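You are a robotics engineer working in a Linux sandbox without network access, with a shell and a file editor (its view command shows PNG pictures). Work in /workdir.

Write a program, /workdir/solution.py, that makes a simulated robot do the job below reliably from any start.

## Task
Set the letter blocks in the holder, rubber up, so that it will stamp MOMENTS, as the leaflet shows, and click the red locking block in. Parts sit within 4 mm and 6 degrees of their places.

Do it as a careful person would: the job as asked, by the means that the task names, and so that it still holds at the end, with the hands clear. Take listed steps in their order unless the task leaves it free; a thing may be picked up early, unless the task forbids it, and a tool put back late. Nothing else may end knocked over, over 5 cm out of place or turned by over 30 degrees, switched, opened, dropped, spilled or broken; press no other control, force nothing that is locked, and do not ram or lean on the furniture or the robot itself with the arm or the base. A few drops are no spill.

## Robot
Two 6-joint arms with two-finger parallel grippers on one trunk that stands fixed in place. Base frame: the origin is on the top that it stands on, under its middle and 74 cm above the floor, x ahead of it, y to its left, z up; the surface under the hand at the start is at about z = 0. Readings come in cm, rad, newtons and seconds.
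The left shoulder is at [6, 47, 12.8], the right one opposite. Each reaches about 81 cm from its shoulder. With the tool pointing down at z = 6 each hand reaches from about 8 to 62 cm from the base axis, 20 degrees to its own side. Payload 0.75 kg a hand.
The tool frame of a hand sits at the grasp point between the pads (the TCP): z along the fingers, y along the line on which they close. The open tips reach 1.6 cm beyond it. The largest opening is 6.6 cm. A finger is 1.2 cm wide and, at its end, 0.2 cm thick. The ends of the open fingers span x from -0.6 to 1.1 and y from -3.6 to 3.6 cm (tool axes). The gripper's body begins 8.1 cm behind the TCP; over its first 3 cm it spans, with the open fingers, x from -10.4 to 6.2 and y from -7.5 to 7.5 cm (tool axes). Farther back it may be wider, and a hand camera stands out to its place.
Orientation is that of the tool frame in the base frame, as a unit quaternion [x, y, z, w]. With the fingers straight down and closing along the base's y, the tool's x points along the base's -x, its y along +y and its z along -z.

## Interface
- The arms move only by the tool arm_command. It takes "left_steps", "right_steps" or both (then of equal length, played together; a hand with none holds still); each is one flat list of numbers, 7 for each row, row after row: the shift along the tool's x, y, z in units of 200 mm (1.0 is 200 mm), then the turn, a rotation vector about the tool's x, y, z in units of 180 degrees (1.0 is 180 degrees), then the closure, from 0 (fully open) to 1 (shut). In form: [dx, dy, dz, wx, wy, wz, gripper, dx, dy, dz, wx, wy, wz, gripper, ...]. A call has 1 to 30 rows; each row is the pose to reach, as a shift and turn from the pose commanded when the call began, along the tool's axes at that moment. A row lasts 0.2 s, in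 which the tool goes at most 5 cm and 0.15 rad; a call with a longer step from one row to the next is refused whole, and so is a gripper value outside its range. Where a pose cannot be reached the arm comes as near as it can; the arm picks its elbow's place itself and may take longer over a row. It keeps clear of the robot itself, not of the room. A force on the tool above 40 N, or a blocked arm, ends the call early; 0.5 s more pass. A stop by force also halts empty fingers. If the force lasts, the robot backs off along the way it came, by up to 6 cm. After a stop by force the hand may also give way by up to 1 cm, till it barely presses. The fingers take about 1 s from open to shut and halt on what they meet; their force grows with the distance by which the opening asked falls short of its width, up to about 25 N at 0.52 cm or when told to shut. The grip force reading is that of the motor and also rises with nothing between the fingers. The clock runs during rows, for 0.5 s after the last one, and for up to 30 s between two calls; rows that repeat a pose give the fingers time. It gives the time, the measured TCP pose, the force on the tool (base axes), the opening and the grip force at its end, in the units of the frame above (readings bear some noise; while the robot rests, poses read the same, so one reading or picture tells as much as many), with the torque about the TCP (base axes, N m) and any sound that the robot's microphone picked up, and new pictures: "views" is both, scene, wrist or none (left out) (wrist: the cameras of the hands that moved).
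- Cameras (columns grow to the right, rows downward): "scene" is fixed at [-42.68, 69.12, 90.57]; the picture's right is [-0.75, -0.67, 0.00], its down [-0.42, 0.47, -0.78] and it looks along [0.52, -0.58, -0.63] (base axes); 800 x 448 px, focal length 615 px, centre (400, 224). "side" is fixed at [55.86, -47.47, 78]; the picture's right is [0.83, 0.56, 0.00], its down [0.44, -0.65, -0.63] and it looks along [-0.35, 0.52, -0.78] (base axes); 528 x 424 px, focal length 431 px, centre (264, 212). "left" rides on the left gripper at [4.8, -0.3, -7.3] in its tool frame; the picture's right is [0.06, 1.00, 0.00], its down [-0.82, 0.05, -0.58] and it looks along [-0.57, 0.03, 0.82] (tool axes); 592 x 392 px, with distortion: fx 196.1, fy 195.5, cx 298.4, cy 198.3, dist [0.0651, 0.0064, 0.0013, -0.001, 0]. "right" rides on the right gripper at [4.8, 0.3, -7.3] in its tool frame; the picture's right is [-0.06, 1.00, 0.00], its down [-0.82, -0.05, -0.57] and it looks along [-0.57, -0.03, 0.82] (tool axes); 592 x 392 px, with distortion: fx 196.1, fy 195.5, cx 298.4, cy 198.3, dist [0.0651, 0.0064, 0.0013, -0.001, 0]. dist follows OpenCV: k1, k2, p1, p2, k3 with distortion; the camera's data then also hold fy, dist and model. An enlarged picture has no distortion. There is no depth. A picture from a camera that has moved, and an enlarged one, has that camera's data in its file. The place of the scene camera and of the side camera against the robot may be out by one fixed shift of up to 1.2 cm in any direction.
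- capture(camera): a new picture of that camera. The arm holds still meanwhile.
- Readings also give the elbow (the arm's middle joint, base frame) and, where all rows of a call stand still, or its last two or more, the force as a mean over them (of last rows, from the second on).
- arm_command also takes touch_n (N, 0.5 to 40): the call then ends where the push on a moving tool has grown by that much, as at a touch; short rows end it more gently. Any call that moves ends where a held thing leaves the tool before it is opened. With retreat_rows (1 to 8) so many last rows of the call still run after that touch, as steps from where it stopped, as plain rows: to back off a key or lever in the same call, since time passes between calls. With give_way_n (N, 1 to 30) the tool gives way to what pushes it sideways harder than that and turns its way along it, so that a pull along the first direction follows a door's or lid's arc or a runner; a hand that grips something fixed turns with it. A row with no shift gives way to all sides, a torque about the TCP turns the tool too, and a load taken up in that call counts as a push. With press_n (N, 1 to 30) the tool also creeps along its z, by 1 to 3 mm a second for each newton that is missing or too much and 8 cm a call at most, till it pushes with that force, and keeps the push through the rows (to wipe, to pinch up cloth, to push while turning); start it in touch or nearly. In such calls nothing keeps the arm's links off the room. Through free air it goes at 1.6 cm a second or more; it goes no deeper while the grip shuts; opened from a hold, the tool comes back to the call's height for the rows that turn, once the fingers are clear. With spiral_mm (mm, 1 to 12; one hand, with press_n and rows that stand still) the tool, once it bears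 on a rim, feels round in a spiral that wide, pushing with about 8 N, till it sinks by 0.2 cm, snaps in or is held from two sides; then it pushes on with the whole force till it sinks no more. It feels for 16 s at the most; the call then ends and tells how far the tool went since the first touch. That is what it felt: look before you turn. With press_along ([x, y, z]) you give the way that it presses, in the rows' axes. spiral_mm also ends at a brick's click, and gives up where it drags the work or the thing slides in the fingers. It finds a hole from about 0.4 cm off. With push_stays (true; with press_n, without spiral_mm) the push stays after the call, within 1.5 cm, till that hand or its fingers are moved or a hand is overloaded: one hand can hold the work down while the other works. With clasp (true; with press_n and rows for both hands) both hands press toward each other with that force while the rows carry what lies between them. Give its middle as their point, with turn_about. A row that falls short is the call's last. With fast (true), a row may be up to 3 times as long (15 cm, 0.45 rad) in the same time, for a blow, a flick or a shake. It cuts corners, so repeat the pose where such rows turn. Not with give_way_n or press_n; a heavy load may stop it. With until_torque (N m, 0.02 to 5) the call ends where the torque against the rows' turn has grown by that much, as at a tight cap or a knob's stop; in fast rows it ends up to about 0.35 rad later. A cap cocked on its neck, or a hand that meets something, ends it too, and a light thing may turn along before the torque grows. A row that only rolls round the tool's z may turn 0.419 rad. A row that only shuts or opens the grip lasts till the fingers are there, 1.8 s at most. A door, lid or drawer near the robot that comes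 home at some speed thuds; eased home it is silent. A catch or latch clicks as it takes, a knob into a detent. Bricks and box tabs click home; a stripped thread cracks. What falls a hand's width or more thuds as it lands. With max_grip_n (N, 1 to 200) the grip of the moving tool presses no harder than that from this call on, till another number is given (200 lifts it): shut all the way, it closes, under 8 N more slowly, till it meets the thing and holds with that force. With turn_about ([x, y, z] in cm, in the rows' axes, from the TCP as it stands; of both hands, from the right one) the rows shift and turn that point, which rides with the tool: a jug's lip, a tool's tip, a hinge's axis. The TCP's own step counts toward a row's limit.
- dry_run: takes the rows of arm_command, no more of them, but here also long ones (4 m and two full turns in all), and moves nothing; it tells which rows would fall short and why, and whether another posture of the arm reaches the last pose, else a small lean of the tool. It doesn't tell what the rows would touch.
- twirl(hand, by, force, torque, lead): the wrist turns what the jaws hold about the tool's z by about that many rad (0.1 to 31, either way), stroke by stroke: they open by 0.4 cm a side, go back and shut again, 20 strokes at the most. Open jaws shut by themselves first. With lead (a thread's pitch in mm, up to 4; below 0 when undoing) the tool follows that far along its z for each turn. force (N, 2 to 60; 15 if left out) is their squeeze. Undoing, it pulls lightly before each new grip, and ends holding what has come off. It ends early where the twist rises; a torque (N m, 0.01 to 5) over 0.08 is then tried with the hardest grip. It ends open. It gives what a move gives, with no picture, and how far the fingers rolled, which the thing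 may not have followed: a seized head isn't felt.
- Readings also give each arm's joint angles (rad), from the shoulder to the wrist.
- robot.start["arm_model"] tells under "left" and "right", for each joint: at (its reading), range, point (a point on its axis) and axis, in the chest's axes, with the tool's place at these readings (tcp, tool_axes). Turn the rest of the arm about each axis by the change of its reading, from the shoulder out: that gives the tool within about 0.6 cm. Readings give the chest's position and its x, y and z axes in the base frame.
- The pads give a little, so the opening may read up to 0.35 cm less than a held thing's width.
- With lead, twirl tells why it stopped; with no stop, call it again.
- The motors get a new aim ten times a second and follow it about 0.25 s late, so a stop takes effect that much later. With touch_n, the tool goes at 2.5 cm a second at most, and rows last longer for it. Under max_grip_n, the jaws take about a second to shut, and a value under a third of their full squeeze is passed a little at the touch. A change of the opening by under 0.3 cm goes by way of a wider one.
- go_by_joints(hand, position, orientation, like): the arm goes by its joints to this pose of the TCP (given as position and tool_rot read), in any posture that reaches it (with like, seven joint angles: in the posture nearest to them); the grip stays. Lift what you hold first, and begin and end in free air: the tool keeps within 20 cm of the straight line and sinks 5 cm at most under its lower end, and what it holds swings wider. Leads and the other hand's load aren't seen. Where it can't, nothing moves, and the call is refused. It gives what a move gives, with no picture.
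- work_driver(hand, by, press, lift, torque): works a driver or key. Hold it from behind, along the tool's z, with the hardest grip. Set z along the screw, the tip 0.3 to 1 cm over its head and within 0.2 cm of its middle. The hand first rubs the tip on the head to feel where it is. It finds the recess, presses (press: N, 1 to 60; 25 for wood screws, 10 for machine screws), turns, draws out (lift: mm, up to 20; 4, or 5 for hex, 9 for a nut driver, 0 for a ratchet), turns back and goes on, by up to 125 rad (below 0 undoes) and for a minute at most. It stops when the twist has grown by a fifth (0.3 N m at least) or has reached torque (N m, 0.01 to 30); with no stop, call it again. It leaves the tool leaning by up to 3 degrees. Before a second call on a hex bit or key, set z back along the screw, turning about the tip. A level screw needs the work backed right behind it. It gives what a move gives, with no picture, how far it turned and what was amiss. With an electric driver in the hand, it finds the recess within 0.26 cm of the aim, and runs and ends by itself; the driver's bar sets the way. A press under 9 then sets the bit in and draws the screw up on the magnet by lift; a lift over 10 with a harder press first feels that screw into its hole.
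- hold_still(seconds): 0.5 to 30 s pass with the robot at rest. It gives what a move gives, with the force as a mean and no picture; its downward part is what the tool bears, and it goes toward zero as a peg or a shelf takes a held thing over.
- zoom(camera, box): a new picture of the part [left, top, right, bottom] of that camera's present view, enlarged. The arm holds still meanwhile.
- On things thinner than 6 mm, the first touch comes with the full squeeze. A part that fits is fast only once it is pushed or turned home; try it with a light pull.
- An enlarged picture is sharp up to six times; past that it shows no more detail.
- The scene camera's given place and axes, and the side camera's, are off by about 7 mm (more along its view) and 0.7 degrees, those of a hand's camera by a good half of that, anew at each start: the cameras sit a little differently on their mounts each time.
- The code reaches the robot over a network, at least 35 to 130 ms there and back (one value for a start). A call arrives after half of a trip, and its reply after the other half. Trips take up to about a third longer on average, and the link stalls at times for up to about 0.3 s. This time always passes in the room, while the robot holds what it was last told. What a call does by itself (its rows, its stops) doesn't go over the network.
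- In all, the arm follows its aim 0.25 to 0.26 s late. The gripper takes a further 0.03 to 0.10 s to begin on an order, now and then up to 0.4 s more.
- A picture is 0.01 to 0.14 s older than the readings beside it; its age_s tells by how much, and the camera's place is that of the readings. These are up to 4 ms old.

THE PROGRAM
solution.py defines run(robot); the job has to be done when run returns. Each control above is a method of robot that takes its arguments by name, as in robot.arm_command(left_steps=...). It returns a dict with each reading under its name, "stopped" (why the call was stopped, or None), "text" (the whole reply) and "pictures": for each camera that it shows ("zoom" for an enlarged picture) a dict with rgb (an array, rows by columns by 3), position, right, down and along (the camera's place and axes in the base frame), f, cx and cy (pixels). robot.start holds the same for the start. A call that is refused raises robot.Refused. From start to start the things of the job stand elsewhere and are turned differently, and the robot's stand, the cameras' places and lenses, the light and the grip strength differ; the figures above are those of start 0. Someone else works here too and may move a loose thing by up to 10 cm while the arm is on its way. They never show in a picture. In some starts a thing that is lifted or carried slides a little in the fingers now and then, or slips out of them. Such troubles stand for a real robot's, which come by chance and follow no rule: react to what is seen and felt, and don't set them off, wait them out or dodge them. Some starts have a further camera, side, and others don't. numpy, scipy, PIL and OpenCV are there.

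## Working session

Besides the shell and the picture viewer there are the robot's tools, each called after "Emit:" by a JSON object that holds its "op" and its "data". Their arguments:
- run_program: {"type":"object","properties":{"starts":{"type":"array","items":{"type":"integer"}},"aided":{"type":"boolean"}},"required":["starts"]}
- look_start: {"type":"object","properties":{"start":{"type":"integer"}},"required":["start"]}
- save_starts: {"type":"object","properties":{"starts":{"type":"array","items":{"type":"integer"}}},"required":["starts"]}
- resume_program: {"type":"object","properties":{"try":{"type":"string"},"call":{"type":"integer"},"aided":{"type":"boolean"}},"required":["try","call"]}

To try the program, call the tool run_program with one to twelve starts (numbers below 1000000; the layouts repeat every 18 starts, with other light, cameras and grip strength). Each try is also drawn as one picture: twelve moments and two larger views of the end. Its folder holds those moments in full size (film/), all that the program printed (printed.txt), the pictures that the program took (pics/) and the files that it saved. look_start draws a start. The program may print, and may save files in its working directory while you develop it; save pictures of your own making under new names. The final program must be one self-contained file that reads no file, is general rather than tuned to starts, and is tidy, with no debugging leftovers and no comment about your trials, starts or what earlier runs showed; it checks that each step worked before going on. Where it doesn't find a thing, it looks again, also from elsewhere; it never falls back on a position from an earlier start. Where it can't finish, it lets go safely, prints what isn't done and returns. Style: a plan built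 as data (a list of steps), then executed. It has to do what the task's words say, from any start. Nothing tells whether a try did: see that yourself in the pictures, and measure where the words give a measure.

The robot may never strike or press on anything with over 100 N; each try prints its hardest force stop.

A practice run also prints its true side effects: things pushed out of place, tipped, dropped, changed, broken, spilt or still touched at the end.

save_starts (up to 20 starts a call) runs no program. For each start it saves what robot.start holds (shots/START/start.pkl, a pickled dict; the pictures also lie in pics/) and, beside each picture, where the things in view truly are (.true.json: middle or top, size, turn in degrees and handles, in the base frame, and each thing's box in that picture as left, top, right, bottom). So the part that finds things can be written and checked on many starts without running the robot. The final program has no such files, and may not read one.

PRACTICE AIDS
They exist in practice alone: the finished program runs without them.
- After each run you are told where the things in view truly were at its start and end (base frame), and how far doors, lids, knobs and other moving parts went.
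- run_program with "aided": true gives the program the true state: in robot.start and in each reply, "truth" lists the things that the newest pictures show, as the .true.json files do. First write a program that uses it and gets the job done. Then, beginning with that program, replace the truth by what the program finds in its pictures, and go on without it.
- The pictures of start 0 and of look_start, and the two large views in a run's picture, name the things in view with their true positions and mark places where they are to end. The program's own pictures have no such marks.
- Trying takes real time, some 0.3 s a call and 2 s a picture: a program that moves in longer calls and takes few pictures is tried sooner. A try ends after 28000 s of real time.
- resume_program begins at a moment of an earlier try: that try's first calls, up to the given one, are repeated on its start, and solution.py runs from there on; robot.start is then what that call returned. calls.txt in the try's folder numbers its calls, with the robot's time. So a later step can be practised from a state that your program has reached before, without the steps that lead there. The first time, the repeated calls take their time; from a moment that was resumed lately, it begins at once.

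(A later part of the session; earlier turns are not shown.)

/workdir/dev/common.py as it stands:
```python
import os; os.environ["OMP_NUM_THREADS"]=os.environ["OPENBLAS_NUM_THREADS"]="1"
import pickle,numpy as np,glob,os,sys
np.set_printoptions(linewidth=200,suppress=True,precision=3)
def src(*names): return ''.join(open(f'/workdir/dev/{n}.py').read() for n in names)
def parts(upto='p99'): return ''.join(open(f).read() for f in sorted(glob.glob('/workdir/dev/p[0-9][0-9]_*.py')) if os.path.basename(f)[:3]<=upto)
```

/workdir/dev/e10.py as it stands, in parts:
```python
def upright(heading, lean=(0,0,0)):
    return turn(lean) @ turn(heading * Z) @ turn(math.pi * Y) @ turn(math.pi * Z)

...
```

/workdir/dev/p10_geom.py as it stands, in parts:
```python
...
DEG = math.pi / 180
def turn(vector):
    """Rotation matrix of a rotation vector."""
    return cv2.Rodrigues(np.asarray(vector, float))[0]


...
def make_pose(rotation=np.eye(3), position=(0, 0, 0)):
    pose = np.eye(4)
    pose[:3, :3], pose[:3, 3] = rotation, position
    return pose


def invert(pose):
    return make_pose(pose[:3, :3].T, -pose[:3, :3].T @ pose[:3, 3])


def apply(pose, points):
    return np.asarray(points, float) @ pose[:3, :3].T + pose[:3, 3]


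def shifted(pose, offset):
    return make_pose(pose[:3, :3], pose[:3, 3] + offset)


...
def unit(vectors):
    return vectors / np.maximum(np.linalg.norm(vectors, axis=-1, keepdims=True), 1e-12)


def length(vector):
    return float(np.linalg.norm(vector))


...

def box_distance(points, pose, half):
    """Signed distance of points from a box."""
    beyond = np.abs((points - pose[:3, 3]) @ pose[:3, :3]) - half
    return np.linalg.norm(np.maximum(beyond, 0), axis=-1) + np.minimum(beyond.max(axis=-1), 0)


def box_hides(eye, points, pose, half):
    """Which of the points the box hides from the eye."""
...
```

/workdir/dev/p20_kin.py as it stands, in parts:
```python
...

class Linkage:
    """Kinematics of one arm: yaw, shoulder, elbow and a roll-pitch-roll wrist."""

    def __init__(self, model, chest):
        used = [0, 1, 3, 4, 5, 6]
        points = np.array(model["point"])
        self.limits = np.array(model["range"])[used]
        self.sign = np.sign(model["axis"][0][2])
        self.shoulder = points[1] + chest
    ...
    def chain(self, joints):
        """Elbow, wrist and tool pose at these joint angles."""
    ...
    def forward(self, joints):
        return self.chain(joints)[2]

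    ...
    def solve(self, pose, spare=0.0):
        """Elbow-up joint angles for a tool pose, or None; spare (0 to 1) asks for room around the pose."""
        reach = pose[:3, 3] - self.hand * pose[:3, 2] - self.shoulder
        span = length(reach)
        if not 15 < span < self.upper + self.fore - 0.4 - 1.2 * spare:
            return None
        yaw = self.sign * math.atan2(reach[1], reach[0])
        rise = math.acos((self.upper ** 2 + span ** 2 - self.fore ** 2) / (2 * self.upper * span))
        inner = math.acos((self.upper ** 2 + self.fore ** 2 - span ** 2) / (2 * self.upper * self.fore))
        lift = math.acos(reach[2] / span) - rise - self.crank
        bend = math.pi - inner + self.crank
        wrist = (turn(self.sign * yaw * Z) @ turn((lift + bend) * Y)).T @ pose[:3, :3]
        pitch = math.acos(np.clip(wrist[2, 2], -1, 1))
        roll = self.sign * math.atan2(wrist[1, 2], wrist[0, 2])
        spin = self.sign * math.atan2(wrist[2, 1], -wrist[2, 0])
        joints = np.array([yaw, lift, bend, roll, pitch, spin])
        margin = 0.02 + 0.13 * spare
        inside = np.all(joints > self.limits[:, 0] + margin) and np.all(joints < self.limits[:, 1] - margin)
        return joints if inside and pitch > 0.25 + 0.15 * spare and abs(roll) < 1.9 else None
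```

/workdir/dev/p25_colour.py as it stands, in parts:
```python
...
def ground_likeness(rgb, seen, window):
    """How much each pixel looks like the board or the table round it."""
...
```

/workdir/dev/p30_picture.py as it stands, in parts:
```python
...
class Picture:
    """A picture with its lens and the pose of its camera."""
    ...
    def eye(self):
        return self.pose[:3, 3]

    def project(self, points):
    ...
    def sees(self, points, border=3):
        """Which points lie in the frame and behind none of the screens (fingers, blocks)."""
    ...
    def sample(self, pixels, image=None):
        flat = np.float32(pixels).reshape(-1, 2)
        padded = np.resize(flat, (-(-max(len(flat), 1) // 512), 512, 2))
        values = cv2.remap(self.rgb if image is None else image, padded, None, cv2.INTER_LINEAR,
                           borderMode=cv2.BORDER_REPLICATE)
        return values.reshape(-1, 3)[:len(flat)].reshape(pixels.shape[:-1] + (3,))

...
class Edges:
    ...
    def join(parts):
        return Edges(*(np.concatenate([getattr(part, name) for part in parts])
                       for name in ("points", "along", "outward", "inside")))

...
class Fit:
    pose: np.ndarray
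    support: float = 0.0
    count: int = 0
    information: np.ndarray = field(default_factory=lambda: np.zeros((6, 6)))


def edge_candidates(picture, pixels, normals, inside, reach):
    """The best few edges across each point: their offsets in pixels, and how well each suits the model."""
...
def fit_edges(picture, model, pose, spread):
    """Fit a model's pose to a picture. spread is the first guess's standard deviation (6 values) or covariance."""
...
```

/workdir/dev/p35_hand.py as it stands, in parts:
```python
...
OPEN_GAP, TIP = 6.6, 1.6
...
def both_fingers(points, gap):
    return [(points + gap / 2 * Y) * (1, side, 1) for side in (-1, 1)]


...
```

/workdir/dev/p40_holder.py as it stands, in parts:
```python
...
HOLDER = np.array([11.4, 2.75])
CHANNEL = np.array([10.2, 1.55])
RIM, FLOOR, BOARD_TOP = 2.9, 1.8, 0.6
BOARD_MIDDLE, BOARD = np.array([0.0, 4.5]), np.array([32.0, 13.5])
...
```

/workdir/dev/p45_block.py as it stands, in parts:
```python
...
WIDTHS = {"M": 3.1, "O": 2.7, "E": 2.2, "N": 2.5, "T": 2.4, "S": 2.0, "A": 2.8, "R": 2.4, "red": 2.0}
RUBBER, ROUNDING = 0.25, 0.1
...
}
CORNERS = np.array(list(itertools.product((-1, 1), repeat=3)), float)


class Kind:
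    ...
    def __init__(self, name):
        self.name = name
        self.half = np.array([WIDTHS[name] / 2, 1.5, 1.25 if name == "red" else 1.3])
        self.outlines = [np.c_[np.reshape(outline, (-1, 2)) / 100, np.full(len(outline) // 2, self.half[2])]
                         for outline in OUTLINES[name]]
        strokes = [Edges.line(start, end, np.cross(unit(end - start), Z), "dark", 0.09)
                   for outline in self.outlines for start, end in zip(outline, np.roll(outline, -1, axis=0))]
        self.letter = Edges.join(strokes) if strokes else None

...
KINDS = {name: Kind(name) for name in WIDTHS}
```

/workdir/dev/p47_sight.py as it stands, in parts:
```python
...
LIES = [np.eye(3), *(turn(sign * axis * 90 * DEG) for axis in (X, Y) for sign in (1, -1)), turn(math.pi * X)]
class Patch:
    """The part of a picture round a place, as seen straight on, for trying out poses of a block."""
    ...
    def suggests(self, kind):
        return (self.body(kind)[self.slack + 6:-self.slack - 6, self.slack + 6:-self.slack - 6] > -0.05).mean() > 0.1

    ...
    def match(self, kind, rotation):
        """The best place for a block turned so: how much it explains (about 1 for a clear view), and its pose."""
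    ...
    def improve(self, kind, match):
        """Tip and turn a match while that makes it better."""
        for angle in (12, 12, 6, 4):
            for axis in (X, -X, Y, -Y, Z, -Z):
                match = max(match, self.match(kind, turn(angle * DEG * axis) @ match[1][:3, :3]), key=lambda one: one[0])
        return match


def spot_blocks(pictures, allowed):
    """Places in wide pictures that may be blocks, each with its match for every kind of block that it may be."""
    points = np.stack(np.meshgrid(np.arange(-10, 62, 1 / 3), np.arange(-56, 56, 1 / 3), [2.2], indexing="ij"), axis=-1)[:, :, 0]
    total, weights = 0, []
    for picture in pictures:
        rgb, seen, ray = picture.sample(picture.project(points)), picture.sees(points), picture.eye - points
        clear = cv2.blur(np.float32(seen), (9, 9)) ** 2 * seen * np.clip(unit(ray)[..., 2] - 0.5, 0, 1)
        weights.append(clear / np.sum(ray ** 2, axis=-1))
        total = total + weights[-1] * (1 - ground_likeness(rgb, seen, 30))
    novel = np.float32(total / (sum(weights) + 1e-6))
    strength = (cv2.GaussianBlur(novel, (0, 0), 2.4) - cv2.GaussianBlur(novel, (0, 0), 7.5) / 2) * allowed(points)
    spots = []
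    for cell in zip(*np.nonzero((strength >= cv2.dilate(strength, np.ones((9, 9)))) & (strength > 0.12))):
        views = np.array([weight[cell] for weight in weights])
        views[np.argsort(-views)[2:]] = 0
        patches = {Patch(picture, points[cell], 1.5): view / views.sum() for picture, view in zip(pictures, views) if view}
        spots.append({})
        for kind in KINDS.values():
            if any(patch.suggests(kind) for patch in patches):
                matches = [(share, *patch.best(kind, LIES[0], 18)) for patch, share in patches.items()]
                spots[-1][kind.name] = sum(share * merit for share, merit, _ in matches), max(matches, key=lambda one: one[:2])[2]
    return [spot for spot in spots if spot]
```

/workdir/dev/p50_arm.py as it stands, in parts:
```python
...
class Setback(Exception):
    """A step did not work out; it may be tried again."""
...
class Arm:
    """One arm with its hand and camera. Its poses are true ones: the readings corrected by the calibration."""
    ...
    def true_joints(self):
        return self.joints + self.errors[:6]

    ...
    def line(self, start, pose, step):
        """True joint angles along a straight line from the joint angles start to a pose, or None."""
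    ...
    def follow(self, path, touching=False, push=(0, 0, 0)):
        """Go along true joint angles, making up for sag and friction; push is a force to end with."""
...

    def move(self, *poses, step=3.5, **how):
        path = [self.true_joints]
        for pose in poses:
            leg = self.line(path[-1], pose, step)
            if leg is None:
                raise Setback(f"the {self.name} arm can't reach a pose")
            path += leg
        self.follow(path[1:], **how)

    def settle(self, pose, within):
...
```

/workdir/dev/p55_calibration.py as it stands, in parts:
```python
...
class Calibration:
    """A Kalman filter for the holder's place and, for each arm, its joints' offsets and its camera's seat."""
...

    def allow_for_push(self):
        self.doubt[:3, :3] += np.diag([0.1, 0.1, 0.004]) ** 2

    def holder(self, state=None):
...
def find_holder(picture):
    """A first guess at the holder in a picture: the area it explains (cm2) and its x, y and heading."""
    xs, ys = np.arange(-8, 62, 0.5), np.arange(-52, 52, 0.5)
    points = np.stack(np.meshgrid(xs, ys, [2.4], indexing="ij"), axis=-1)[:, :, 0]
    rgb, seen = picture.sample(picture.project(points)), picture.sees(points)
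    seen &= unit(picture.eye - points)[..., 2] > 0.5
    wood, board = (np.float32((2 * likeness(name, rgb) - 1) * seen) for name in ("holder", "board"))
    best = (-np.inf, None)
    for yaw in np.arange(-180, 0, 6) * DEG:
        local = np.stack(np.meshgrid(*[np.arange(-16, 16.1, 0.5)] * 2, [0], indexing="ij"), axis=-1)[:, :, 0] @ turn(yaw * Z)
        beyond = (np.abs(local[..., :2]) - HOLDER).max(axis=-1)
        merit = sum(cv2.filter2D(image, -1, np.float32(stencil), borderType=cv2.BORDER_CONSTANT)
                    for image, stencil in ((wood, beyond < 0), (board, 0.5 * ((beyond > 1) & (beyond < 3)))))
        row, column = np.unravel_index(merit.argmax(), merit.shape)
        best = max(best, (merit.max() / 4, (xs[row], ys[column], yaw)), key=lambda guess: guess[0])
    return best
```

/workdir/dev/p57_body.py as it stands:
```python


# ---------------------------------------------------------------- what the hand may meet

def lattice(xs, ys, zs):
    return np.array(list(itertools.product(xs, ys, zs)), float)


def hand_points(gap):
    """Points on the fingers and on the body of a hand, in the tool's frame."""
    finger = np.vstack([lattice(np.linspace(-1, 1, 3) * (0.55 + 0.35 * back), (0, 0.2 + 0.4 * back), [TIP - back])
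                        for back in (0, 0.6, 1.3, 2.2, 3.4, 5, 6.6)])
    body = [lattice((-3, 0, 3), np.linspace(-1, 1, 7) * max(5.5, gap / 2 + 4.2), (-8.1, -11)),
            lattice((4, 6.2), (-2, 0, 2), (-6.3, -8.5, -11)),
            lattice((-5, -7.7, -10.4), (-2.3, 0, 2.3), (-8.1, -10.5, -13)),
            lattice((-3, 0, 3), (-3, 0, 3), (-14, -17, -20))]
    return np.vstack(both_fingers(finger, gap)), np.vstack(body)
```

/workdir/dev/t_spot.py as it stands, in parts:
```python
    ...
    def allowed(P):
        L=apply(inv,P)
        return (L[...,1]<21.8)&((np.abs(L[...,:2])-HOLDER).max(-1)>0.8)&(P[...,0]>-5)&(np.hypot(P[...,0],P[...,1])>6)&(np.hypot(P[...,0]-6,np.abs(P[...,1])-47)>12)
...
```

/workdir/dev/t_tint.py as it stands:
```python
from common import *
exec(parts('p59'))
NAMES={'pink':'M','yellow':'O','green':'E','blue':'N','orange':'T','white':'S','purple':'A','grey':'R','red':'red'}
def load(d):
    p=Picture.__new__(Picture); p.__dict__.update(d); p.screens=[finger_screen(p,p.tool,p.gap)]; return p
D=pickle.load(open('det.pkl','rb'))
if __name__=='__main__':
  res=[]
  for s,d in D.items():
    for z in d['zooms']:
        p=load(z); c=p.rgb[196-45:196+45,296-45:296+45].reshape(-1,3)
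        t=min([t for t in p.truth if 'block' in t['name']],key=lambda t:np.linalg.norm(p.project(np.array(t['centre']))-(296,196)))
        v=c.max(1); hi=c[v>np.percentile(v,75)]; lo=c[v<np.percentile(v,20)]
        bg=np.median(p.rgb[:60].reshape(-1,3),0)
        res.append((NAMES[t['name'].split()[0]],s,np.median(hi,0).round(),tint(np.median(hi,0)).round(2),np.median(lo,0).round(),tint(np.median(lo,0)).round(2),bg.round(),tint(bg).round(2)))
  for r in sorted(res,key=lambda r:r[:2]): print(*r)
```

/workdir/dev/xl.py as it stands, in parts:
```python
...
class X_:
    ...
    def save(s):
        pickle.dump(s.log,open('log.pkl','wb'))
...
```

```bash
cd /workdir/dev; cat > t_dry2.py <<'E'
from t_tint import *
import re
out=pickle.load(open('/workdir/runs/014_start4/dry.pkl','rb'))
S=[]
for poses,gap,text in out:
    m=re.search(r'\(row (\d+): ([^;]*)',text)
    if poses[0][1,3]>23 or not m or int(m.group(1))<2: continue
    f,b=hand_points(gap); S.append(apply(poses[int(m.group(1))-2],np.vstack([f,b])))
def cyl(p,r,top): 
    d=np.stack([np.hypot(p[:,0],p[:,1])-r,p[:,2]-top],1); return np.linalg.norm(np.maximum(d,0),axis=1)+np.minimum(d.max(1),0)
def post(p,q):
    ax=unit(np.array([q[0],q[1],1])); v=p-np.array([0,0,q[2]]); t=np.maximum(v@ax,0)
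    return np.minimum(np.minimum(np.linalg.norm(v-np.outer(t,ax),axis=1)-q[3],cyl(p,q[4],q[5])),cyl(p,q[6],q[7]))
from scipy.optimize import least_squares
r=least_squares(lambda q:[post(p,q).min() for p in S],[-.2,0,6,3,5.5,4,4,9],loss='soft_l1',f_scale=.3)
print(r.x,np.percentile(r.fun,[0,5,25,50,75,95,100]))
q=r.x; ims=[]
for i in (2,3,6,7):
    p=load(D[15]['survey'][i]); im=np.clip(p.rgb*1.2,0,255).astype(np.uint8).copy()
    def ring(c,rad,col):
        a=np.linspace(0,6.3,40); cv2.polylines(im,[np.int32(p.project(c+rad*np.c_[np.cos(a),np.sin(a),0*a]))],False,col,1)
    ring(np.zeros(3),q[4],(0,255,0)); ring(q[5]*Z,q[4],(0,255,0)); ring(q[7]*Z,q[6],(255,0,0))
    for t in (6,12,18): ring(q[2]*Z+t*np.array([q[0],q[1],1]),q[3],(255,255,0))
    H=D[15]['holder']
    for h in (0,13,26): cv2.polylines(im,[np.int32(p.project(apply(H,[[x,22.9+h*math.tan(30*DEG),h] for x in np.linspace(-22,20,20)])))],False,(255,0,255),1)
    for x in (-21.8,20.2): cv2.polylines(im,[np.int32(p.project(apply(H,[[x,22.9+h*math.tan(30*DEG),h] for h in np.linspace(0,26,20)])))],False,(255,0,255),1)
    ims.append(im)
from PIL import Image
Image.fromarray(np.vstack([np.hstack(ims[:2]),np.hstack(ims[2:])])).save('/tmp/a.png')
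E
python t_dry2.py
```

```text
[-0.307  1.036 12.738  0.537  5.469  4.795  3.434  9.269] [-2.638 -0.439 -0.181  0.005  0.13   0.752  2.168]
```

View /tmp/a.png

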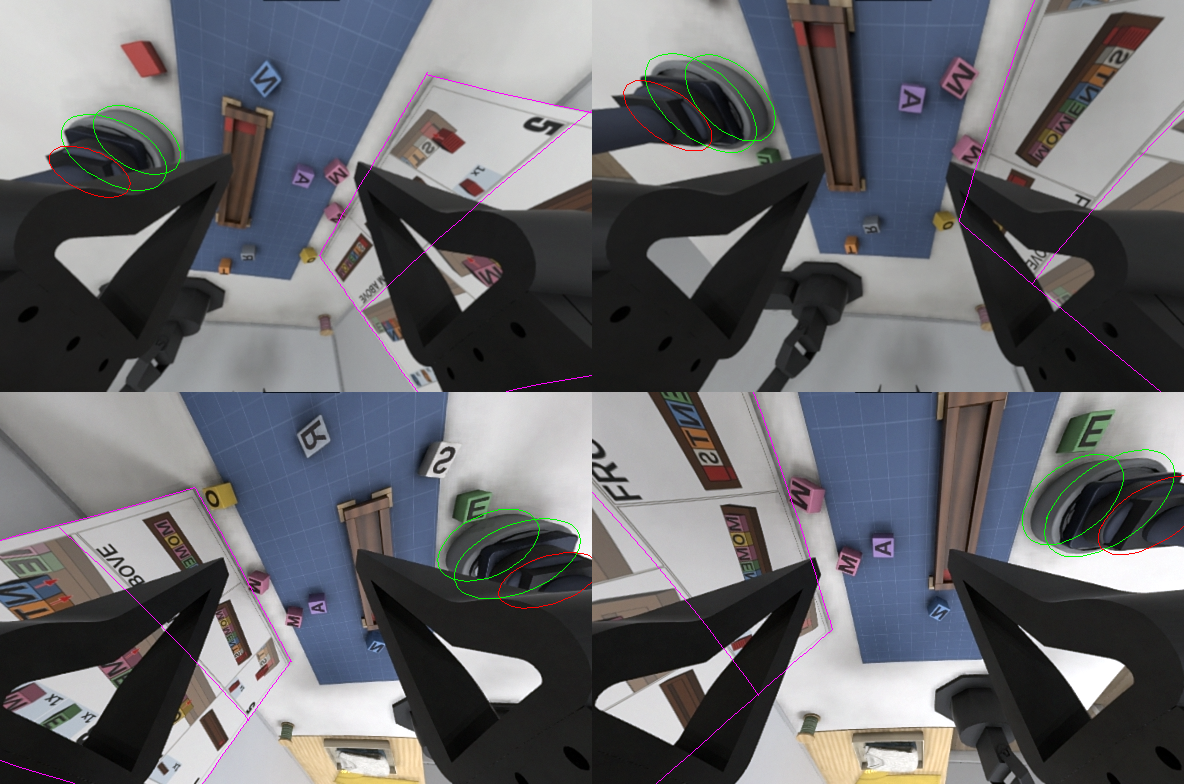

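```bash
cd /workdir/dev; python - <<'E'
s=open('t_dry2.py').read()
s=s.replace("r=least_squares(lambda q:[post(p,q).min() for p in S],[-.2,0,6,3,5.5,4,4,9],loss='soft_l1',f_scale=.3)",
"r=min((least_squares(lambda q:[post(p,q).min() for p in S],[l,0,7,2.5,5.5,4.8,3.4,9.3],loss='soft_l1',f_scale=.3,bounds=([-1,-.01,3,2,5,3,2,6],[0,.01,12,4,6,6,5,12])) for l in(-.15,-.3,-.5)),key=lambda r:r.cost)")
s=s[:s.index('q=r.x')]+'''q=r.x; ims=[]
for n in (3,4,10,15):
    d=pickle.load(open(f'/workdir/shots/{n}/start.pkl','rb'))['pictures']['scene']; p=Picture(d); im=d['rgb'].copy()
    for t in (0,6,12,18,24,30,36):
        a=np.linspace(0,6.3,40); cv2.polylines(im,[np.int32(p.project(q[2]*Z+t*np.array([q[0],q[1],1])+q[3]*np.c_[np.cos(a),np.sin(a),0*a]))],False,(255,255,0),1)
    ims.append(im[:,350:] if n!=10 else im[:,:450])
from PIL import Image
Image.fromarray(np.hstack(ims)).resize((1350,336)).save('/tmp/a.png')
'''
open('t_dry2.py','w').write(s)
E
python t_dry2.py
```

```text
[-0.202  0.01   4.487  2.     5.458  4.794  3.444  9.249] [-2.627 -0.829 -0.174  0.006  0.167  0.996  1.514]
```

View /tmp/a.png

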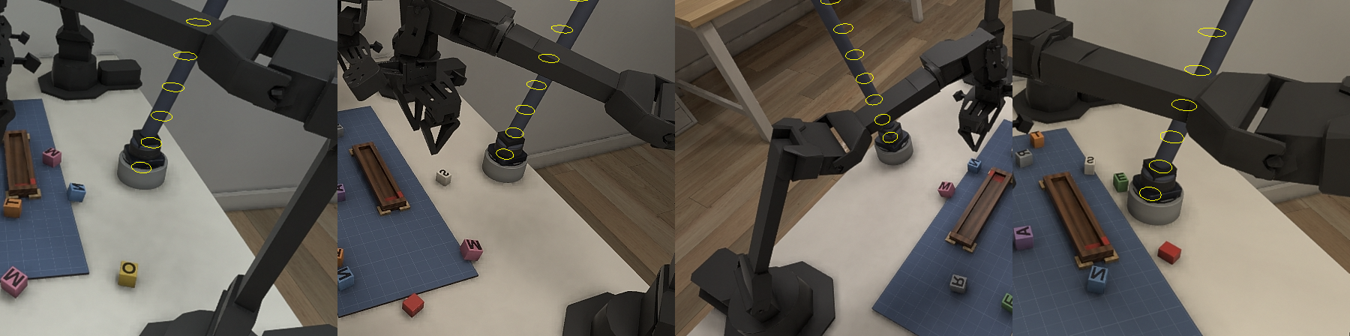

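```bash
cd /workdir/dev; python - <<'E'
s=open('p20_kin.py').read()
s=s.replace('''        bend = math.pi - inner + self.crank
''','''        bend = math.pi - inner + self.crank
        if -self.upper * math.sin(lift + self.crank) * math.sin(yaw) > ELBOW_ROOM - 1.5 * spare:
            return None
''').replace('''class Linkage:''','''ELBOW_ROOM = 7.5  # how far an elbow may swing out past its shoulder, as the table stands by a wall


class Linkage:''')
open('p20_kin.py','w').write(s)
s=open('p10_geom.py').read()
s=s.replace('''def box_distance''','''def upright(heading):
    """Rotation of a tool that points down, with its camera's side toward the heading."""
    return turn(heading * Z) @ turn(math.pi * X)


def lattice(xs, ys, zs):
    return np.stack(np.meshgrid(xs, ys, zs, indexing="ij"), axis=-1).astype(float)


def cylinder_distance(points, middle, radius, top):
    """Signed distance of points from a cylinder that stands on the table."""
    beyond = np.stack([np.linalg.norm(points[..., :2] - middle[:2], axis=-1) - radius, points[..., 2] - top], axis=-1)
    return np.linalg.norm(np.maximum(beyond, 0), axis=-1) + np.minimum(beyond.max(axis=-1), 0)


def box_distance''')
open('p10_geom.py','w').write(s)
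s=open('p47_sight.py').read()
s=s.replace('np.stack(np.meshgrid(np.arange(-10, 62, 1 / 3), np.arange(-56, 56, 1 / 3), [2.2], indexing="ij"), axis=-1)[:, :, 0]','lattice(np.arange(-10, 62, 1 / 3), np.arange(-56, 56, 1 / 3), 2.2)[:, :, 0]')
s=s[:s.index('def spot_blocks')]+'''class Spot:
    """A place with a loose thing: for each kind of block that it may be, how well that matches, and its pose."""

    def __init__(self, guesses):
        self.guesses = guesses

    @property
    def best(self):
        kind = max(self.guesses, key=lambda kind: self.guesses[kind][0])
        return kind, *self.guesses[kind]


def spot_blocks(pictures, allowed, also):
    """The spots that wide pictures show where allowed(points) holds; the places in also are tried in any case."""
    points = lattice(np.arange(-10, 62, 1 / 3), np.arange(-56, 56, 1 / 3), 2.2)[:, :, 0]
    total, weights = 0, []
    for picture in pictures:
        rgb, seen, ray = picture.sample(picture.project(points)), picture.sees(points), picture.eye - points
        clear = cv2.blur(np.float32(seen), (9, 9)) ** 2 * seen * np.clip(unit(ray)[..., 2] - 0.5, 0, 1)
        weights.append(clear / np.sum(ray ** 2, axis=-1))
        total = total + weights[-1] * (1 - ground_likeness(rgb, seen, 30))
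    novel = np.float32(total / (sum(weights) + 1e-6))
    strength = (cv2.GaussianBlur(novel, (0, 0), 2.4) - cv2.GaussianBlur(novel, (0, 0), 7.5) / 2) * allowed(points)
    cells = list(zip(*np.nonzero((strength >= cv2.dilate(strength, np.ones((9, 9)))) & (strength > 0.12))))
    cells += [np.unravel_index(np.linalg.norm(points - place, axis=-1).argmin(), strength.shape) for place in also]
    spots = []
    for cell in cells:
        views = np.array([weight[cell] for weight in weights])
        views[np.argsort(-views)[2:]] = 0
        patches = {Patch(picture, points[cell], 1.5): view / views.sum() for picture, view in zip(pictures, views) if view}
        guesses = {}
        for kind in KINDS.values():
            if any(patch.suggests(kind) for patch in patches):
                matches = [(share, *patch.best(kind, LIES[0], 18)) for patch, share in patches.items()]
                guesses[kind] = sum(share * merit for share, merit, _ in matches), max(matches, key=lambda one: one[:2])[2]
        if guesses:
            spots.append(Spot(guesses))
    kept = []
    for spot in sorted(spots, key=lambda spot: -spot.best[1]):
        if all(length((spot.best[2] - other.best[2])[:2, 3]) > 1.8 for other in kept):
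            kept.append(spot)
    return kept
'''
open('p47_sight.py','w').write(s)
s=open('p30_picture.py').read()
s=s.replace('''    information: np.ndarray = field(default_factory=lambda: np.zeros((6, 6)))
''','''    information: np.ndarray = field(default_factory=lambda: np.zeros((6, 6)))
    merit: float = 0.0
    kind: object = None
''')
open('p30_picture.py','w').write(s)
s=open('p55_calibration.py').read()
s=s.replace('''    def allow_for_push(self):
        self.doubt[:3, :3] += np.diag([0.1, 0.1, 0.004]) ** 2
''','''    def relax(self, shift):
        """Allow for the holder having slid by about this much, and for the joints' play."""
        self.doubt += np.diag([shift, shift, shift / 30] + ([0.002] * 6 + [0] * 6) * len(self.parts)) ** 2
''').replace('np.stack(np.meshgrid(xs, ys, [2.4], indexing="ij"), axis=-1)','lattice(xs, ys, 2.4)').replace('np.stack(np.meshgrid(*[np.arange(-16, 16.1, 0.5)] * 2, [0], indexing="ij"), axis=-1)','lattice(*[np.arange(-16, 16.1, 0.5)] * 2, 0)')
open('p55_calibration.py','w').write(s)
E
cat > p48_ident.py <<'E'


def tilt_of(pose):
    """The angle by which a block is off lying flat on a face."""
    return math.acos(min(np.abs(pose[2, :3]).max(), 1))


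def facing(picture, pose, normal):
    """How squarely a picture sees the face of a block that has this normal."""
    return unit(picture.eye - pose[:3, 3] - 1.3 * normal) @ normal


def rib_strength(picture, pose):
    """How strongly the face that the pose of a locking block turns to +z shows stripes half a cm apart."""
    ys = np.arange(-1.25, 1.25, 0.025)
    points = apply(pose, lattice(np.linspace(-0.55, 0.55, 23), ys, KINDS["red"].half[2])[:, :, 0])
    shade = np.log(picture.sample(picture.project(points))[..., 0] + 8).mean(axis=0)
    waves = np.abs(np.fft.rfft(shade - np.polyval(np.polyfit(ys, shade, 3), ys))) / len(ys)
    return float(np.mean(waves[[5, 10, 15]]) / (np.median(waves[2:20]) + 0.001))


def refit(picture, kind, pose, spread):
    """Fit a block closely, starting from a pose near its own."""
    fit = fit_edges(picture, kind.edges, pose, spread)
    fit = fit_edges(picture, kind.edges, fit.pose, np.array(spread) * 0.4 ** np.ndim(spread))
    fit.kind, fit.merit = kind, Patch(picture, fit.pose[:3, 3], 0.1, 16).match(kind, fit.pose[:3, :3])[0]
    return fit


def recognise(picture, wanted, place, slack):
    """Fits of the block that rests near a place in a close picture, of the wanted kind or another; the best first."""
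    patch = Patch(picture, place, slack)
    rough = [(kind, patch.best(kind, lie, 10)) for kind in KINDS.values() if kind is wanted or patch.suggests(kind)
             for lie in (LIES if kind is wanted else LIES[:2])]
    rough += [(kind, patch.improve(kind, match)) for kind, match in rough if kind is wanted or match[0] > 0.3]
    rough.sort(key=lambda one: -one[1][0])
    fits = []
    for kind, (merit, pose) in rough:
        if merit > max(rough[0][1][0] - 0.4, 0.2):
            tipping = 0.1 if tilt_of(pose) > DEG else 0.015
            fits += [refit(picture, kind, pose @ twin, [0.25, 0.25, 0.4, tipping, tipping, 0.07])
                     for twin in (np.eye(4), HALF_TURN)[:2 if kind.name == "S" else 1]]
    return sorted((fit for fit in fits if fit.merit > 0.4 and fit.support > 0.3),
                  key=lambda fit: 0.1 * (tilt_of(fit.pose) > 4 * DEG) - fit.merit - fit.support)
E
python - <<'E'
s=open('/workdir/dev/p45_block.py').read()
s=s.replace('''repeat=3)), float)
''','''repeat=3)), float)
HALF_TURN, OVERTURN = make_pose(turn(math.pi * Z)), make_pose(turn(math.pi * X))
''').replace('''        self.outlines = [''','''        self.twins = [np.eye(4), HALF_TURN] if name in ("O", "N", "red") else [np.eye(4)]
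        self.outlines = [''')
open('/workdir/dev/p45_block.py','w').write(s)
E
rm p57_body.py; cat > p60_scene.py <<'E'


# ---------------------------------------------------------------- what stands on the table

ROW = ["M", "O", "M", "E", "N", "T", "S", "red"]

# In the holder's frame: the pose and half size of each fixed thing, and the clearance that a fingertip likes from it.
LEAFLET_FOOT = 22.9
BENCH = [(make_pose(position=(*BOARD_MIDDLE, 0)), np.r_[BOARD, BOARD_TOP], 0.4),
         (make_pose(position=(0, 0, RIM / 2)), np.r_[HOLDER, RIM / 2], 0.3),
         (make_pose(turn(-30 * DEG * X), (0, LEAFLET_FOOT, 0)) @ make_pose(position=(0, 4, 15)), np.array([29, 4, 16]), 1.3)]

# The robot's own post and arm bases: middle, radius and height. The post's pole leans back.
PILLARS = [(np.zeros(2), 5.5, 4.8), (np.zeros(2), 3.5, 10.0),
           *((np.array([6, side * 47]), radius, top) for side in (-1, 1) for radius, top in ((10.8, 5.0), (9.0, 18.0)))]
POLE_FOOT, POLE_AXIS, POLE_RADIUS = 4.5 * Z, unit(np.array([-0.2, 0, 1])), 2.3


def hand_points(gap):
    """Points on a hand in the tool's frame, and for each how much more clearance it likes than a fingertip."""
    finger = np.vstack([lattice(np.linspace(-1, 1, 3) * (0.55 + 0.35 * back), (0, 0.2 + 0.4 * back), TIP - back).reshape(-1, 3)
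                        for back in (0, 0.6, 1.3, 2.2, 3.4, 5, 6.6)])
    body = [lattice((-3, 0, 3), np.linspace(-1, 1, 7) * max(5.5, gap / 2 + 4.2), (-8.1, -11)),
            lattice((4, 6.2), (-2, 0, 2), (-6.3, -8.5, -11)),
            lattice((-5, -7.7, -10.4), (-2.3, 0, 2.3), (-8.1, -10.5, -13)),
            lattice((-3.5, 0, 3.5), (-3.5, 0, 3.5), (-14, -17, -20, -23))]
    points = np.vstack(both_fingers(finger, gap) + [part.reshape(-1, 3) for part in body])
    return points, np.interp(-points[:, 2], (0, 8), (1, 2.5))


class Scene:
    """The holder, the blocks seated in it (by slot, in its frame) and the loose things."""

    def __init__(self, calibration):
        self.calibration, self.surveyed, self.spots, self.seated = calibration, False, [], {}

    def blocks(self, but=None):
        holder = self.calibration.holder()
        loose = [spot.best for spot in self.spots if spot is not but]
        return ([(pose, kind.half + (0, 0, RUBBER / 2)) for kind, merit, pose in loose if merit > 0.35] +
                [(holder @ pose, KINDS[ROW[slot]].half + (0, 0, RUBBER / 2)) for slot, pose in self.seated.items()])

    def screen(self, picture, boxes):
        picture.screens += [lambda eye, points, box=box: box_hides(eye, points, *box) for box in boxes]

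    def gauge(self, gap, but=None, load=None, row=True):
        """A measure of how crowded a hand is at a pose: 0 with room all round, 1 where it touches something.

        but is a spot to leave out, load the points of a held block in the tool's frame; row counts the seated blocks.
        """
        points, liking = hand_points(gap)
        if load is not None:
            points, liking = np.vstack([points, load]), np.r_[liking, np.full(len(load), 1.5)]
        holder, blocks = self.calibration.holder(), self.blocks(but)
        boxes = [(*box, 0.6) for box in blocks[:len(blocks) - (0 if row else len(self.seated))]]
        bench = [(holder @ pose, half, margin) for pose, half, margin in BENCH if self.surveyed]

        def crowding(tool):
            placed = apply(tool, points)
            aside = np.linalg.norm(np.cross(placed - POLE_FOOT, POLE_AXIS), axis=1) - POLE_RADIUS
            rooms = [placed[:, 2] / 0.4, aside / 0.8]
            rooms += [cylinder_distance(placed, *pillar) / 0.7 for pillar in PILLARS if length(tool[:2, 3] - pillar[0]) < 32]
            near = [box for box in boxes if tool[2, 3] < 14 and length((tool - box[0])[:3, 3]) < 18]
            rooms += [box_distance(placed, pose, half) / margin for pose, half, margin in bench + near]
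            return max(0.0, 1 - float(np.min(np.array(rooms) / liking)))
        return crowding

    def allows(self, points):
        """Where a loose block can lie."""
        local = apply(invert(self.calibration.holder()), points)
        clear = (local[..., 1] < LEAFLET_FOOT - 1) & (points[..., 0] > -6)
        for middle, radius, _ in PILLARS:
            clear &= np.linalg.norm(points[..., :2] - middle, axis=-1) > radius + 0.6
        return clear

    def span(self, slot):
        """The least and the most x in the holder for the middle of a slot's block, once its neighbours are packed."""
        half = WIDTHS[ROW[slot]] / 2
        later = [pose[0, 3] + WIDTHS[ROW[other]] / 2 for other, pose in self.seated.items() if other > slot]
        return max(later, default=-CHANNEL[0]) + half, CHANNEL[0] - sum(WIDTHS[name] for name in ROW[:slot]) - half

    def seat(self, slot):
        """Where a slot's block belongs in the holder: letters packed toward the first, the locking block at the far end."""
        kind = KINDS[ROW[slot]]
        x = self.span(slot)[0 if kind.name == "red" else 1]
        return make_pose(position=(x, 0, FLOOR + kind.half[2]))
E
cat > p65_plan.py <<'E'


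# ---------------------------------------------------------------- choosing how to move

STANDOFF, ENTRY_ROLL, PLAY = 7.0, 10 * DEG, 1.4


def backed(tool, distance):
    return shifted(tool, -distance * tool[:3, 2])


def load_points(kind, grip):
    return apply(invert(grip), lattice(*[(-1, 0, 1)] * 3).reshape(-1, 3) * kind.half)


def in_channel(kind, x, across, height, roll):
    """A block's pose in the holder's frame, given its near lower edge: across from the near wall, and its height."""
    return make_pose(turn(roll * X), (x, across - CHANNEL[1], height)) @ make_pose(position=(0, *kind.half[1:]))


def suits_channel(kind, grip):
    """Whether a block held so can go down to the holder's floor with the fingers above the rim."""
    tips = apply(grip, [(-0.55, 0, TIP), (0.55, 0, TIP)])
    return (abs(grip[1, 1]) > 0.97 and grip[2, 2] < -math.cos(32 * DEG) and np.abs(tips[:, 0]).min() < kind.half[0]
            and RIM - FLOOR + 0.05 < tips[:, 2].min() + kind.half[2] < 2 * kind.half[2] - 0.45)


@dataclass
class Way:
    """A way to move a block: grip is the tool's pose in the block's frame, rest where it is put down, if not seated."""
    cost: float
    arm: Arm
    pose: np.ndarray
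    grip: np.ndarray
    rest: np.ndarray = None

    def width(self, kind):
        return 2 * kind.half[np.argmax(np.abs(self.grip[:3, 1]))]


class Planner:
    def __init__(self, arms, scene):
        self.arms, self.scene = arms, scene

    def strain(self, arm, poses, crowding):
        """The cost of having the tool at these poses; infinite if it can't be there."""
        if any(arm.linkage.solve(pose, 0.4) is None for pose in poses):
            return math.inf
        worst = max(crowding(pose) for pose in poses)
        reach = length(arm.linkage.chain(arm.linkage.solve(poses[0]))[1] - arm.linkage.shoulder)
        tight = any(arm.linkage.solve(pose, 1) is None for pose in poses)
        return math.inf if worst > 0.97 else 4 * worst ** 2 + 0.7 * tight + (max(reach - 45, 0) / 16) ** 2

    def route(self, arm, goal, load=None):
        """Poses that lead to the goal in straight lines without meeting anything."""
        linkage, start, end = arm.linkage, arm.true_joints, arm.linkage.solve(goal)
        if end is None:
            raise Setback(f"the {arm.name} arm can't reach a pose")
        crowding = self.scene.gauge(arm.gap, load=load)
        options = [[goal], [shifted(arm.pose, 3 * Z), shifted(goal, 3 * Z), goal]]
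        for x, y, z in ((24, 24, 12), (26, 10, 13), (28, 36, 14), (16, 18, 13), (26, 22, 20)):
            via = linkage.solve(make_pose(upright(arm.side * 90 * DEG), (x, arm.side * y, z)))
            options.append([linkage.forward(np.r_[via[:5], joints[5]]) for joints in (start, end)] + [goal])
        usual, best = max(crowding(arm.pose), crowding(goal)), (math.inf, None)
        for poses in options:
            path = arm.path(poses, 2.0)
            if path is not None:
                worst = max(crowding(linkage.forward(joints)) for joints in path)
                if worst < max(usual, 0.85) + 0.05:
                    best = min(best, (max(worst - usual, 0) + len(path) / 200, poses), key=lambda one: one[0])
                if worst < usual + 0.05:
                    break
        if best[1] is None:
            raise Setback(f"the {arm.name} arm has no clear way")
        return best[1]

    def views(self, place, faces, eyes):
        """Arms and tool poses to look at a place from, best first: at one of the faces, and away from earlier eyes."""
        crowding, options = self.scene.gauge(OPEN_GAP), []
        for arm, heading, pitch in itertools.product(self.arms, range(0, 360, 30), (-25, -10, 8, 25)):
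            tool = backed(make_pose(upright(heading * DEG) @ turn(-pitch * DEG * Y), place), 9)
            cost = self.strain(arm, [tool], crowding)
            if cost < math.inf:
                sight = unit((tool @ arm.mount)[:3, 3] - place)
                cost += 0.1 * abs(arm.linkage.solve(tool)[5] - arm.joints[5]) + 0.03 * max(-arm.side * place[1], 0)
                cost += sum(max(sight @ unit(eye - place) - 0.8, 0) * 6 for eye in eyes)
                cost -= 6 * max((min(sight @ face, 0.65) for face in faces), default=-abs(sight[2] - 0.87))
                options.append((cost, arm, tool))
        return [option[1:] for option in sorted(options, key=lambda option: option[0])]

    def grasps(self, kind, pose, spot, seating):
        """Ways to take hold of a block: for seating by its head and foot near the top, else deep and by any two sides."""
        up, ways = pose[2, :3], []
        for axis in [1] if seating else np.flatnonzero(np.abs(up) < 0.6):
            crowding = self.scene.gauge(2 * kind.half[axis] + PLAY, but=spot)
            for side, pitch in itertools.product((-1, 1), range(-24, 25, 6) if seating else range(-48, 43, 6)):
                closing = side * np.eye(3)[axis]
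                ahead = turn(pitch * DEG * closing) @ (-Z if seating else unit(up @ closing * closing - up))
                tip = np.array([0.4 * ahead[0], 0, 1.5 - kind.half[2] + 0.5 * abs(ahead[0])]) if seating else 0.2 * ahead
                grip = make_pose(np.column_stack([np.cross(closing, ahead), closing, ahead]), tip - TIP * ahead)
                tool = pose @ grip
                for arm in self.arms:
                    cost = self.strain(arm, [tool, backed(tool, 2), backed(tool, STANDOFF), shifted(tool, 2.5 * Z)], crowding)
                    if cost < math.inf:
                        ways.append(Way(cost + (pitch / (22 if seating else 60)) ** 2, arm, pose, grip))
        return sorted(ways, key=lambda way: way.cost)

    def seating_strain(self, arm, kind, grip, slot):
        holder, seat = self.scene.calibration.holder(), self.scene.seat(slot)
        tool = holder @ seat @ grip
        entry = [holder @ in_channel(kind, seat[0, 3] + aside, 0.2, RIM + above, ENTRY_ROLL) @ grip
                 for aside, above in ((0, 0), (-1.2, 3))]
        return self.strain(arm, [tool, backed(tool, 5), *entry], self.scene.gauge(3 + PLAY, row=False))

    def direct(self, kind, pose, spot, slot):
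        """The best way to take a block straight to its seat."""
        ways = [replace(way, cost=way.cost + self.seating_strain(way.arm, kind, way.grip, slot))
                for twin in kind.twins if pose[2, 2] > 0.8 for way in self.grasps(kind, pose @ twin, spot, True)]
        return min((way for way in ways if way.cost < math.inf), key=lambda way: way.cost, default=None)

    def resting_places(self, spot, slot):
        """Free places on the board, the handiest for the arm nearest to the slot first."""
        holder, blocks = self.scene.calibration.holder(), self.scene.blocks(spot)
        seat = (holder @ self.scene.seat(slot))[:3, 3]
        shoulder = min((arm.linkage.shoulder for arm in self.arms), key=lambda point: length(point - seat))
        places = []
        for local in lattice(np.arange(-27, 28, 3), np.arange(-6, 15, 2.5), BOARD_TOP).reshape(-1, 3):
            place = apply(holder, local)
            room = min([length(pose[:2, 3] - place[:2]) - 2 for pose, _ in blocks] +
                       [box_distance(local, *BENCH[1][:2]), length(place[:2]) - 9, LEAFLET_FOOT - local[1] - 4])
            if room > 3.2:
                places.append((max(8 - room, 0) / 4 + (max(length((place - shoulder)[:2]) - 38, 0) / 14) ** 2, place))
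        return sorted(places, key=lambda one: one[0])

    def put_downs(self, way, kind, spot, places, top):
        """Ways to go on from a grasp by putting the block down with the given face, or nearly so, on top."""
        closing, ahead = way.grip[:3, 1], way.grip[:3, 2]
        crowding = self.scene.gauge(way.width(kind) + PLAY, but=spot)
        level = math.atan2(top @ way.grip[:3, 0], -top @ ahead)
        pitch = np.clip(level, -42 * DEG, 32 * DEG)
        if abs(top @ closing) > 0.3 or abs(level - pitch) > 21 * DEG:
            return []
        ways = []
        for (cost, place), heading in itertools.product(places, range(0, 360, 45)):
            rotation = upright(heading * DEG) @ turn(pitch * Y) @ way.grip[:3, :3].T
            rest = make_pose(rotation, place + np.abs(rotation[2]) @ kind.half * Z)
            tool = rest @ way.grip
            if way.arm.linkage.solve(tool, 0.4) is not None:
                spin = abs(way.arm.linkage.solve(tool)[5] - way.arm.true_joints[5])
                cost += way.cost + (abs(level - pitch) / (15 * DEG)) ** 2 + 0.03 * spin
                ways.append(replace(way, cost=cost, rest=rest))
        for other in sorted(ways, key=lambda other: other.cost)[:24]:
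            tool = other.rest @ way.grip
            other.cost += self.strain(way.arm, [tool, backed(tool, STANDOFF), shifted(tool, 3 * Z)], crowding)
            if other.cost < math.inf:
                yield other

    def detour(self, kind, pose, spot, slot, righting):
        """The best way to put a block down elsewhere, turned toward upright if righting, so that the next move is open."""
        faces = np.vstack([np.eye(3), -np.eye(3)])
        now = faces[np.argmax(faces @ pose[2, :3])]
        tops = [face for face in faces if face[2] == now[2] + 1] if righting else [now]
        places = self.resting_places(spot, slot)
        ways = []
        for top in tops:
            found = (list(self.put_downs(way, kind, spot, places, top)) for way in self.grasps(kind, pose, spot, False))
            ways += itertools.chain(*itertools.islice(filter(None, found), 4))
        best = None
        for way in sorted(ways, key=lambda way: way.cost)[:40]:
            if best and way.cost + 0.5 > best.cost:
                break
            lying = settled(kind, way.rest)
            onward = (self.direct(kind, lying, spot, slot) if lying[2, 2] > 0.8 else
                      way if righting else self.detour(kind, lying, spot, slot, True))
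            if onward and not (best and best.cost < way.cost + onward.cost / 2):
                best = replace(way, cost=way.cost + onward.cost / 2)
        return best

    def choose(self, kind, pose, spot, slot):
        """The way to bring a block to its seat or, failing that, nearer to it."""
        way = self.direct(kind, pose, spot, slot) if pose[2, 2] > 0.8 else self.detour(kind, pose, spot, slot, True)
        if way is None or way.cost > 4:
            other = self.detour(kind, pose, spot, slot, False)
            way = other if other and (way is None or other.cost + 2 < way.cost) else way
        if way is None:
            raise Setback(f"there is no way to take hold of {kind.name}")
        return way


def settled(kind, pose):
    """The pose in which a block comes to lie when let go on the board."""
    axis = np.argmax(np.abs(pose[2, :3]))
    top = pose[:3, axis] * np.sign(pose[2, axis])
    return make_pose(turn(unit(np.cross(top, Z)) * tilt_of(pose)) @ pose[:3, :3], (*pose[:2, 3], BOARD_TOP + kind.half[axis]))
E
python - <<'E'
s=open('/workdir/dev/p50_arm.py').read()
s=s.replace('''    def move(self, *poses, step=3.5, **how):
        path = [self.true_joints]
        for pose in poses:
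            leg = self.line(path[-1], pose, step)
            if leg is None:
                raise Setback(f"the {self.name} arm can't reach a pose")
            path += leg
        self.follow(path[1:], **how)
''','''    def path(self, poses, step):
        path = [self.true_joints]
        for pose in poses:
            leg = self.line(path[-1], pose, step)
            if leg is None:
                return None
            path += leg
        return path[1:]

    def move(self, *poses, step=3.5, **how):
        path = self.path(poses, step)
        if path is None:
            raise Setback(f"the {self.name} arm can't reach a pose")
        self.follow(path, **how)
''')
open('/workdir/dev/p50_arm.py','w').write(s)
E
cat > t_plan.py <<'E'
from common import *
import json,time
exec(parts('p69'))
NAMES={'pink':'M','yellow':'O','green':'E','blue':'N','orange':'T','white':'S','purple':'A','grey':'R','red':'red'}
class Rb: pass
def truthpose(t,H,flip=1):
    c=np.array(t['centre'],float); R=turn(t['yaw']*DEG*Z)
    if t['tilt']>60: R=R@turn(flip*90*DEG*Y)
    else:
        c[2]-=0.1*(t['name'][:3]!='red')
        if t['tilt']>3:
            L=apply(invert(H),c)[:2]-BOARD_MIDDLE; ax=np.argmax(np.abs(L)-BOARD); out=H[:3,ax]*np.sign(L[ax])
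            R=turn(np.cross(Z,out)*t['tilt']*DEG)@R
    return make_pose(R,c)
def layout(n):
    r=Rb(); r.start=pickle.load(open(f'/workdir/shots/{n}/start.pkl','rb'))
    T={}
    for f in glob.glob(f'/workdir/shots/{n}/pics/*.true.json'):
        for t in json.load(open(f))['things']: T[(t['name'],tuple(t['centre']))]=t
    arms=[Arm(r,k) for k in('left','right')]; cal=Calibration(arms)
    g=[t for t in T.values() if t['name'].startswith('grey')][0]['centre']; cal.state[:3]=(g[0]-4.5,g[1]+20,-90*DEG)
    return arms,cal,[t for t in T.values() if 'block' in t['name']]
def pitch(tool): return np.degrees(math.acos(-tool[2,2]))
if __name__=='__main__':
  for n in map(int,sys.argv[1:]):
    arms,cal,T=layout(n); sc=Scene(cal); sc.surveyed=True; P=Planner(arms,sc); out=[]; t0=time.time()
    sc.spots=[Spot({KINDS[NAMES[t['name'].split()[0]]]:(1,truthpose(t,cal.holder()))}) for t in T]
    for slot,name in enumerate(ROW):
        k=KINDS[name]; spot=[s for s in sc.spots if k in s.guesses][0]; txt=name+':'
        for flip in ((0,1) if spot.best[2][2,2]<0.5 else (0,)):
          pose=spot.best[2]@(OVERTURN if flip else np.eye(4))
          if flip and abs(pose[2,0])<.5: pose=spot.best[2]@make_pose(turn(math.pi*Y))
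          if flip: pose=spot.best[2]@make_pose(turn(math.pi*X)); txt+='|'
          if not P.views(pose[:3,3],[],[]): txt+='NOVIEW'
          for _ in range(4):
            try: w=P.choose(k,pose,spot,slot)
            except Setback as e: txt+='FAIL'; break
            txt+=f"{w.arm.name[0]}{w.cost:.1f}/{pitch(w.pose@w.grip):.0f}"
            if w.rest is None: break
            txt+='>'; pose=settled(k,w.rest)
        sc.spots.remove(spot); sc.seated[slot]=sc.seat(slot); out.append(txt)
    print(n,f'{time.time()-t0:.0f}s',' '.join(out),flush=True)
E
(timeout 500 python t_plan.py 0 1 2 3 4 5 6 7 8 > /tmp/p1.txt 2>&1 &  timeout 500 python t_plan.py 9 10 11 12 13 14 15 16 17 > /tmp/p2.txt 2>&1; wait); cat /tmp/p1.txt /tmp/p2.txt
```

```text
0 5s M:r0.2/0 O:r0.1/0 M:l0.4/6 E:r0.1/6 N:r0.2/6 T:r0.4/6 S:l0.1/0 red:r1.5/12
1 19s M:r0.0/18 O:l0.4/24 M:l0.2/6 E:r0.0/0 N:l0.5/12 T:r0.2/0 S:r0.8/27>l0.0/0 red:l1.0/36>l0.0/0|l0.4/12>l0.7/42>l0.0/0
Traceback (most recent call last):
  File "/workdir/dev/t_plan.py", line 38, in <module>
    txt+=f"{w.arm.name[0]}{w.cost:.1f}/{pitch(w.pose@w.grip):.0f}"
                                        ~~~~~^^^^^^^^^^^^^^^
  File "/workdir/dev/t_plan.py", line 23, in pitch
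    def pitch(tool): return np.degrees(math.acos(-tool[2,2]))
                                       ~~~~~~~~~^^^^^^^^^^^^
ValueError: math domain error
9 4s M:r0.0/0 O:l0.5/6 M:l0.3/6 E:r1.4/17 N:l1.1/18 T:r0.3/6 S:l0.0/0 red:l0.0/0
10 5s M:r0.0/17 O:r1.0/12 M:l1.0/12 E:r0.1/0 N:r0.4/6 T:r0.8/0 S:l0.3/6 red:l0.9/12
11 5s M:r0.0/0 O:r0.0/0 M:r0.3/0 E:r0.0/0 N:r0.5/6 T:l0.2/6 S:r0.2/19 red:l0.1/0
12 17s M:r0.0/0 O:l0.9/12 M:r0.9/12 E:r0.1/6 N:l0.3/6 T:r0.1/0 S:r0.1/6 red:r2.2/24>l0.7/42>l0.0/0|r2.1/42>l0.0/0
13 25s M:l0.9/12 O:r0.8/12 M:l0.4/6 E:r0.2/0 N:l0.2/6 T:r2.0/36>l0.1/0|r2.2/6>r1.1/42>l0.1/0 S:r0.5/6 red:r0.8/12
14 6s M:r0.0/0 O:r0.3/0 M:l1.0/12 E:l2.8/24 N:l0.5/14 T:r0.2/17 S:l0.3/0 red:l0.5/6
15 22s M:r2.8/21 O:r0.2/6>r0.0/0 M:l0.3/6 E:r1.1/24>r0.0/0 N:l0.0/0 T:r0.2/0 S:r0.3/6 red:l0.3/0>l0.7/42>l0.0/0|l1.0/36>l0.0/0
16 6s M:r0.2/6 O:r0.0/0 M:l0.7/6 E:r0.0/0 N:l0.2/6 T:r0.0/0 S:r0.5/30>l0.1/0 red:l0.0/0
17 6s M:r0.0/0 O:l0.6/6 M:l0.4/32 E:r0.1/6 N:r0.2/6 T:r1.1/12 S:l0.0/0 red:l0.1/15
```

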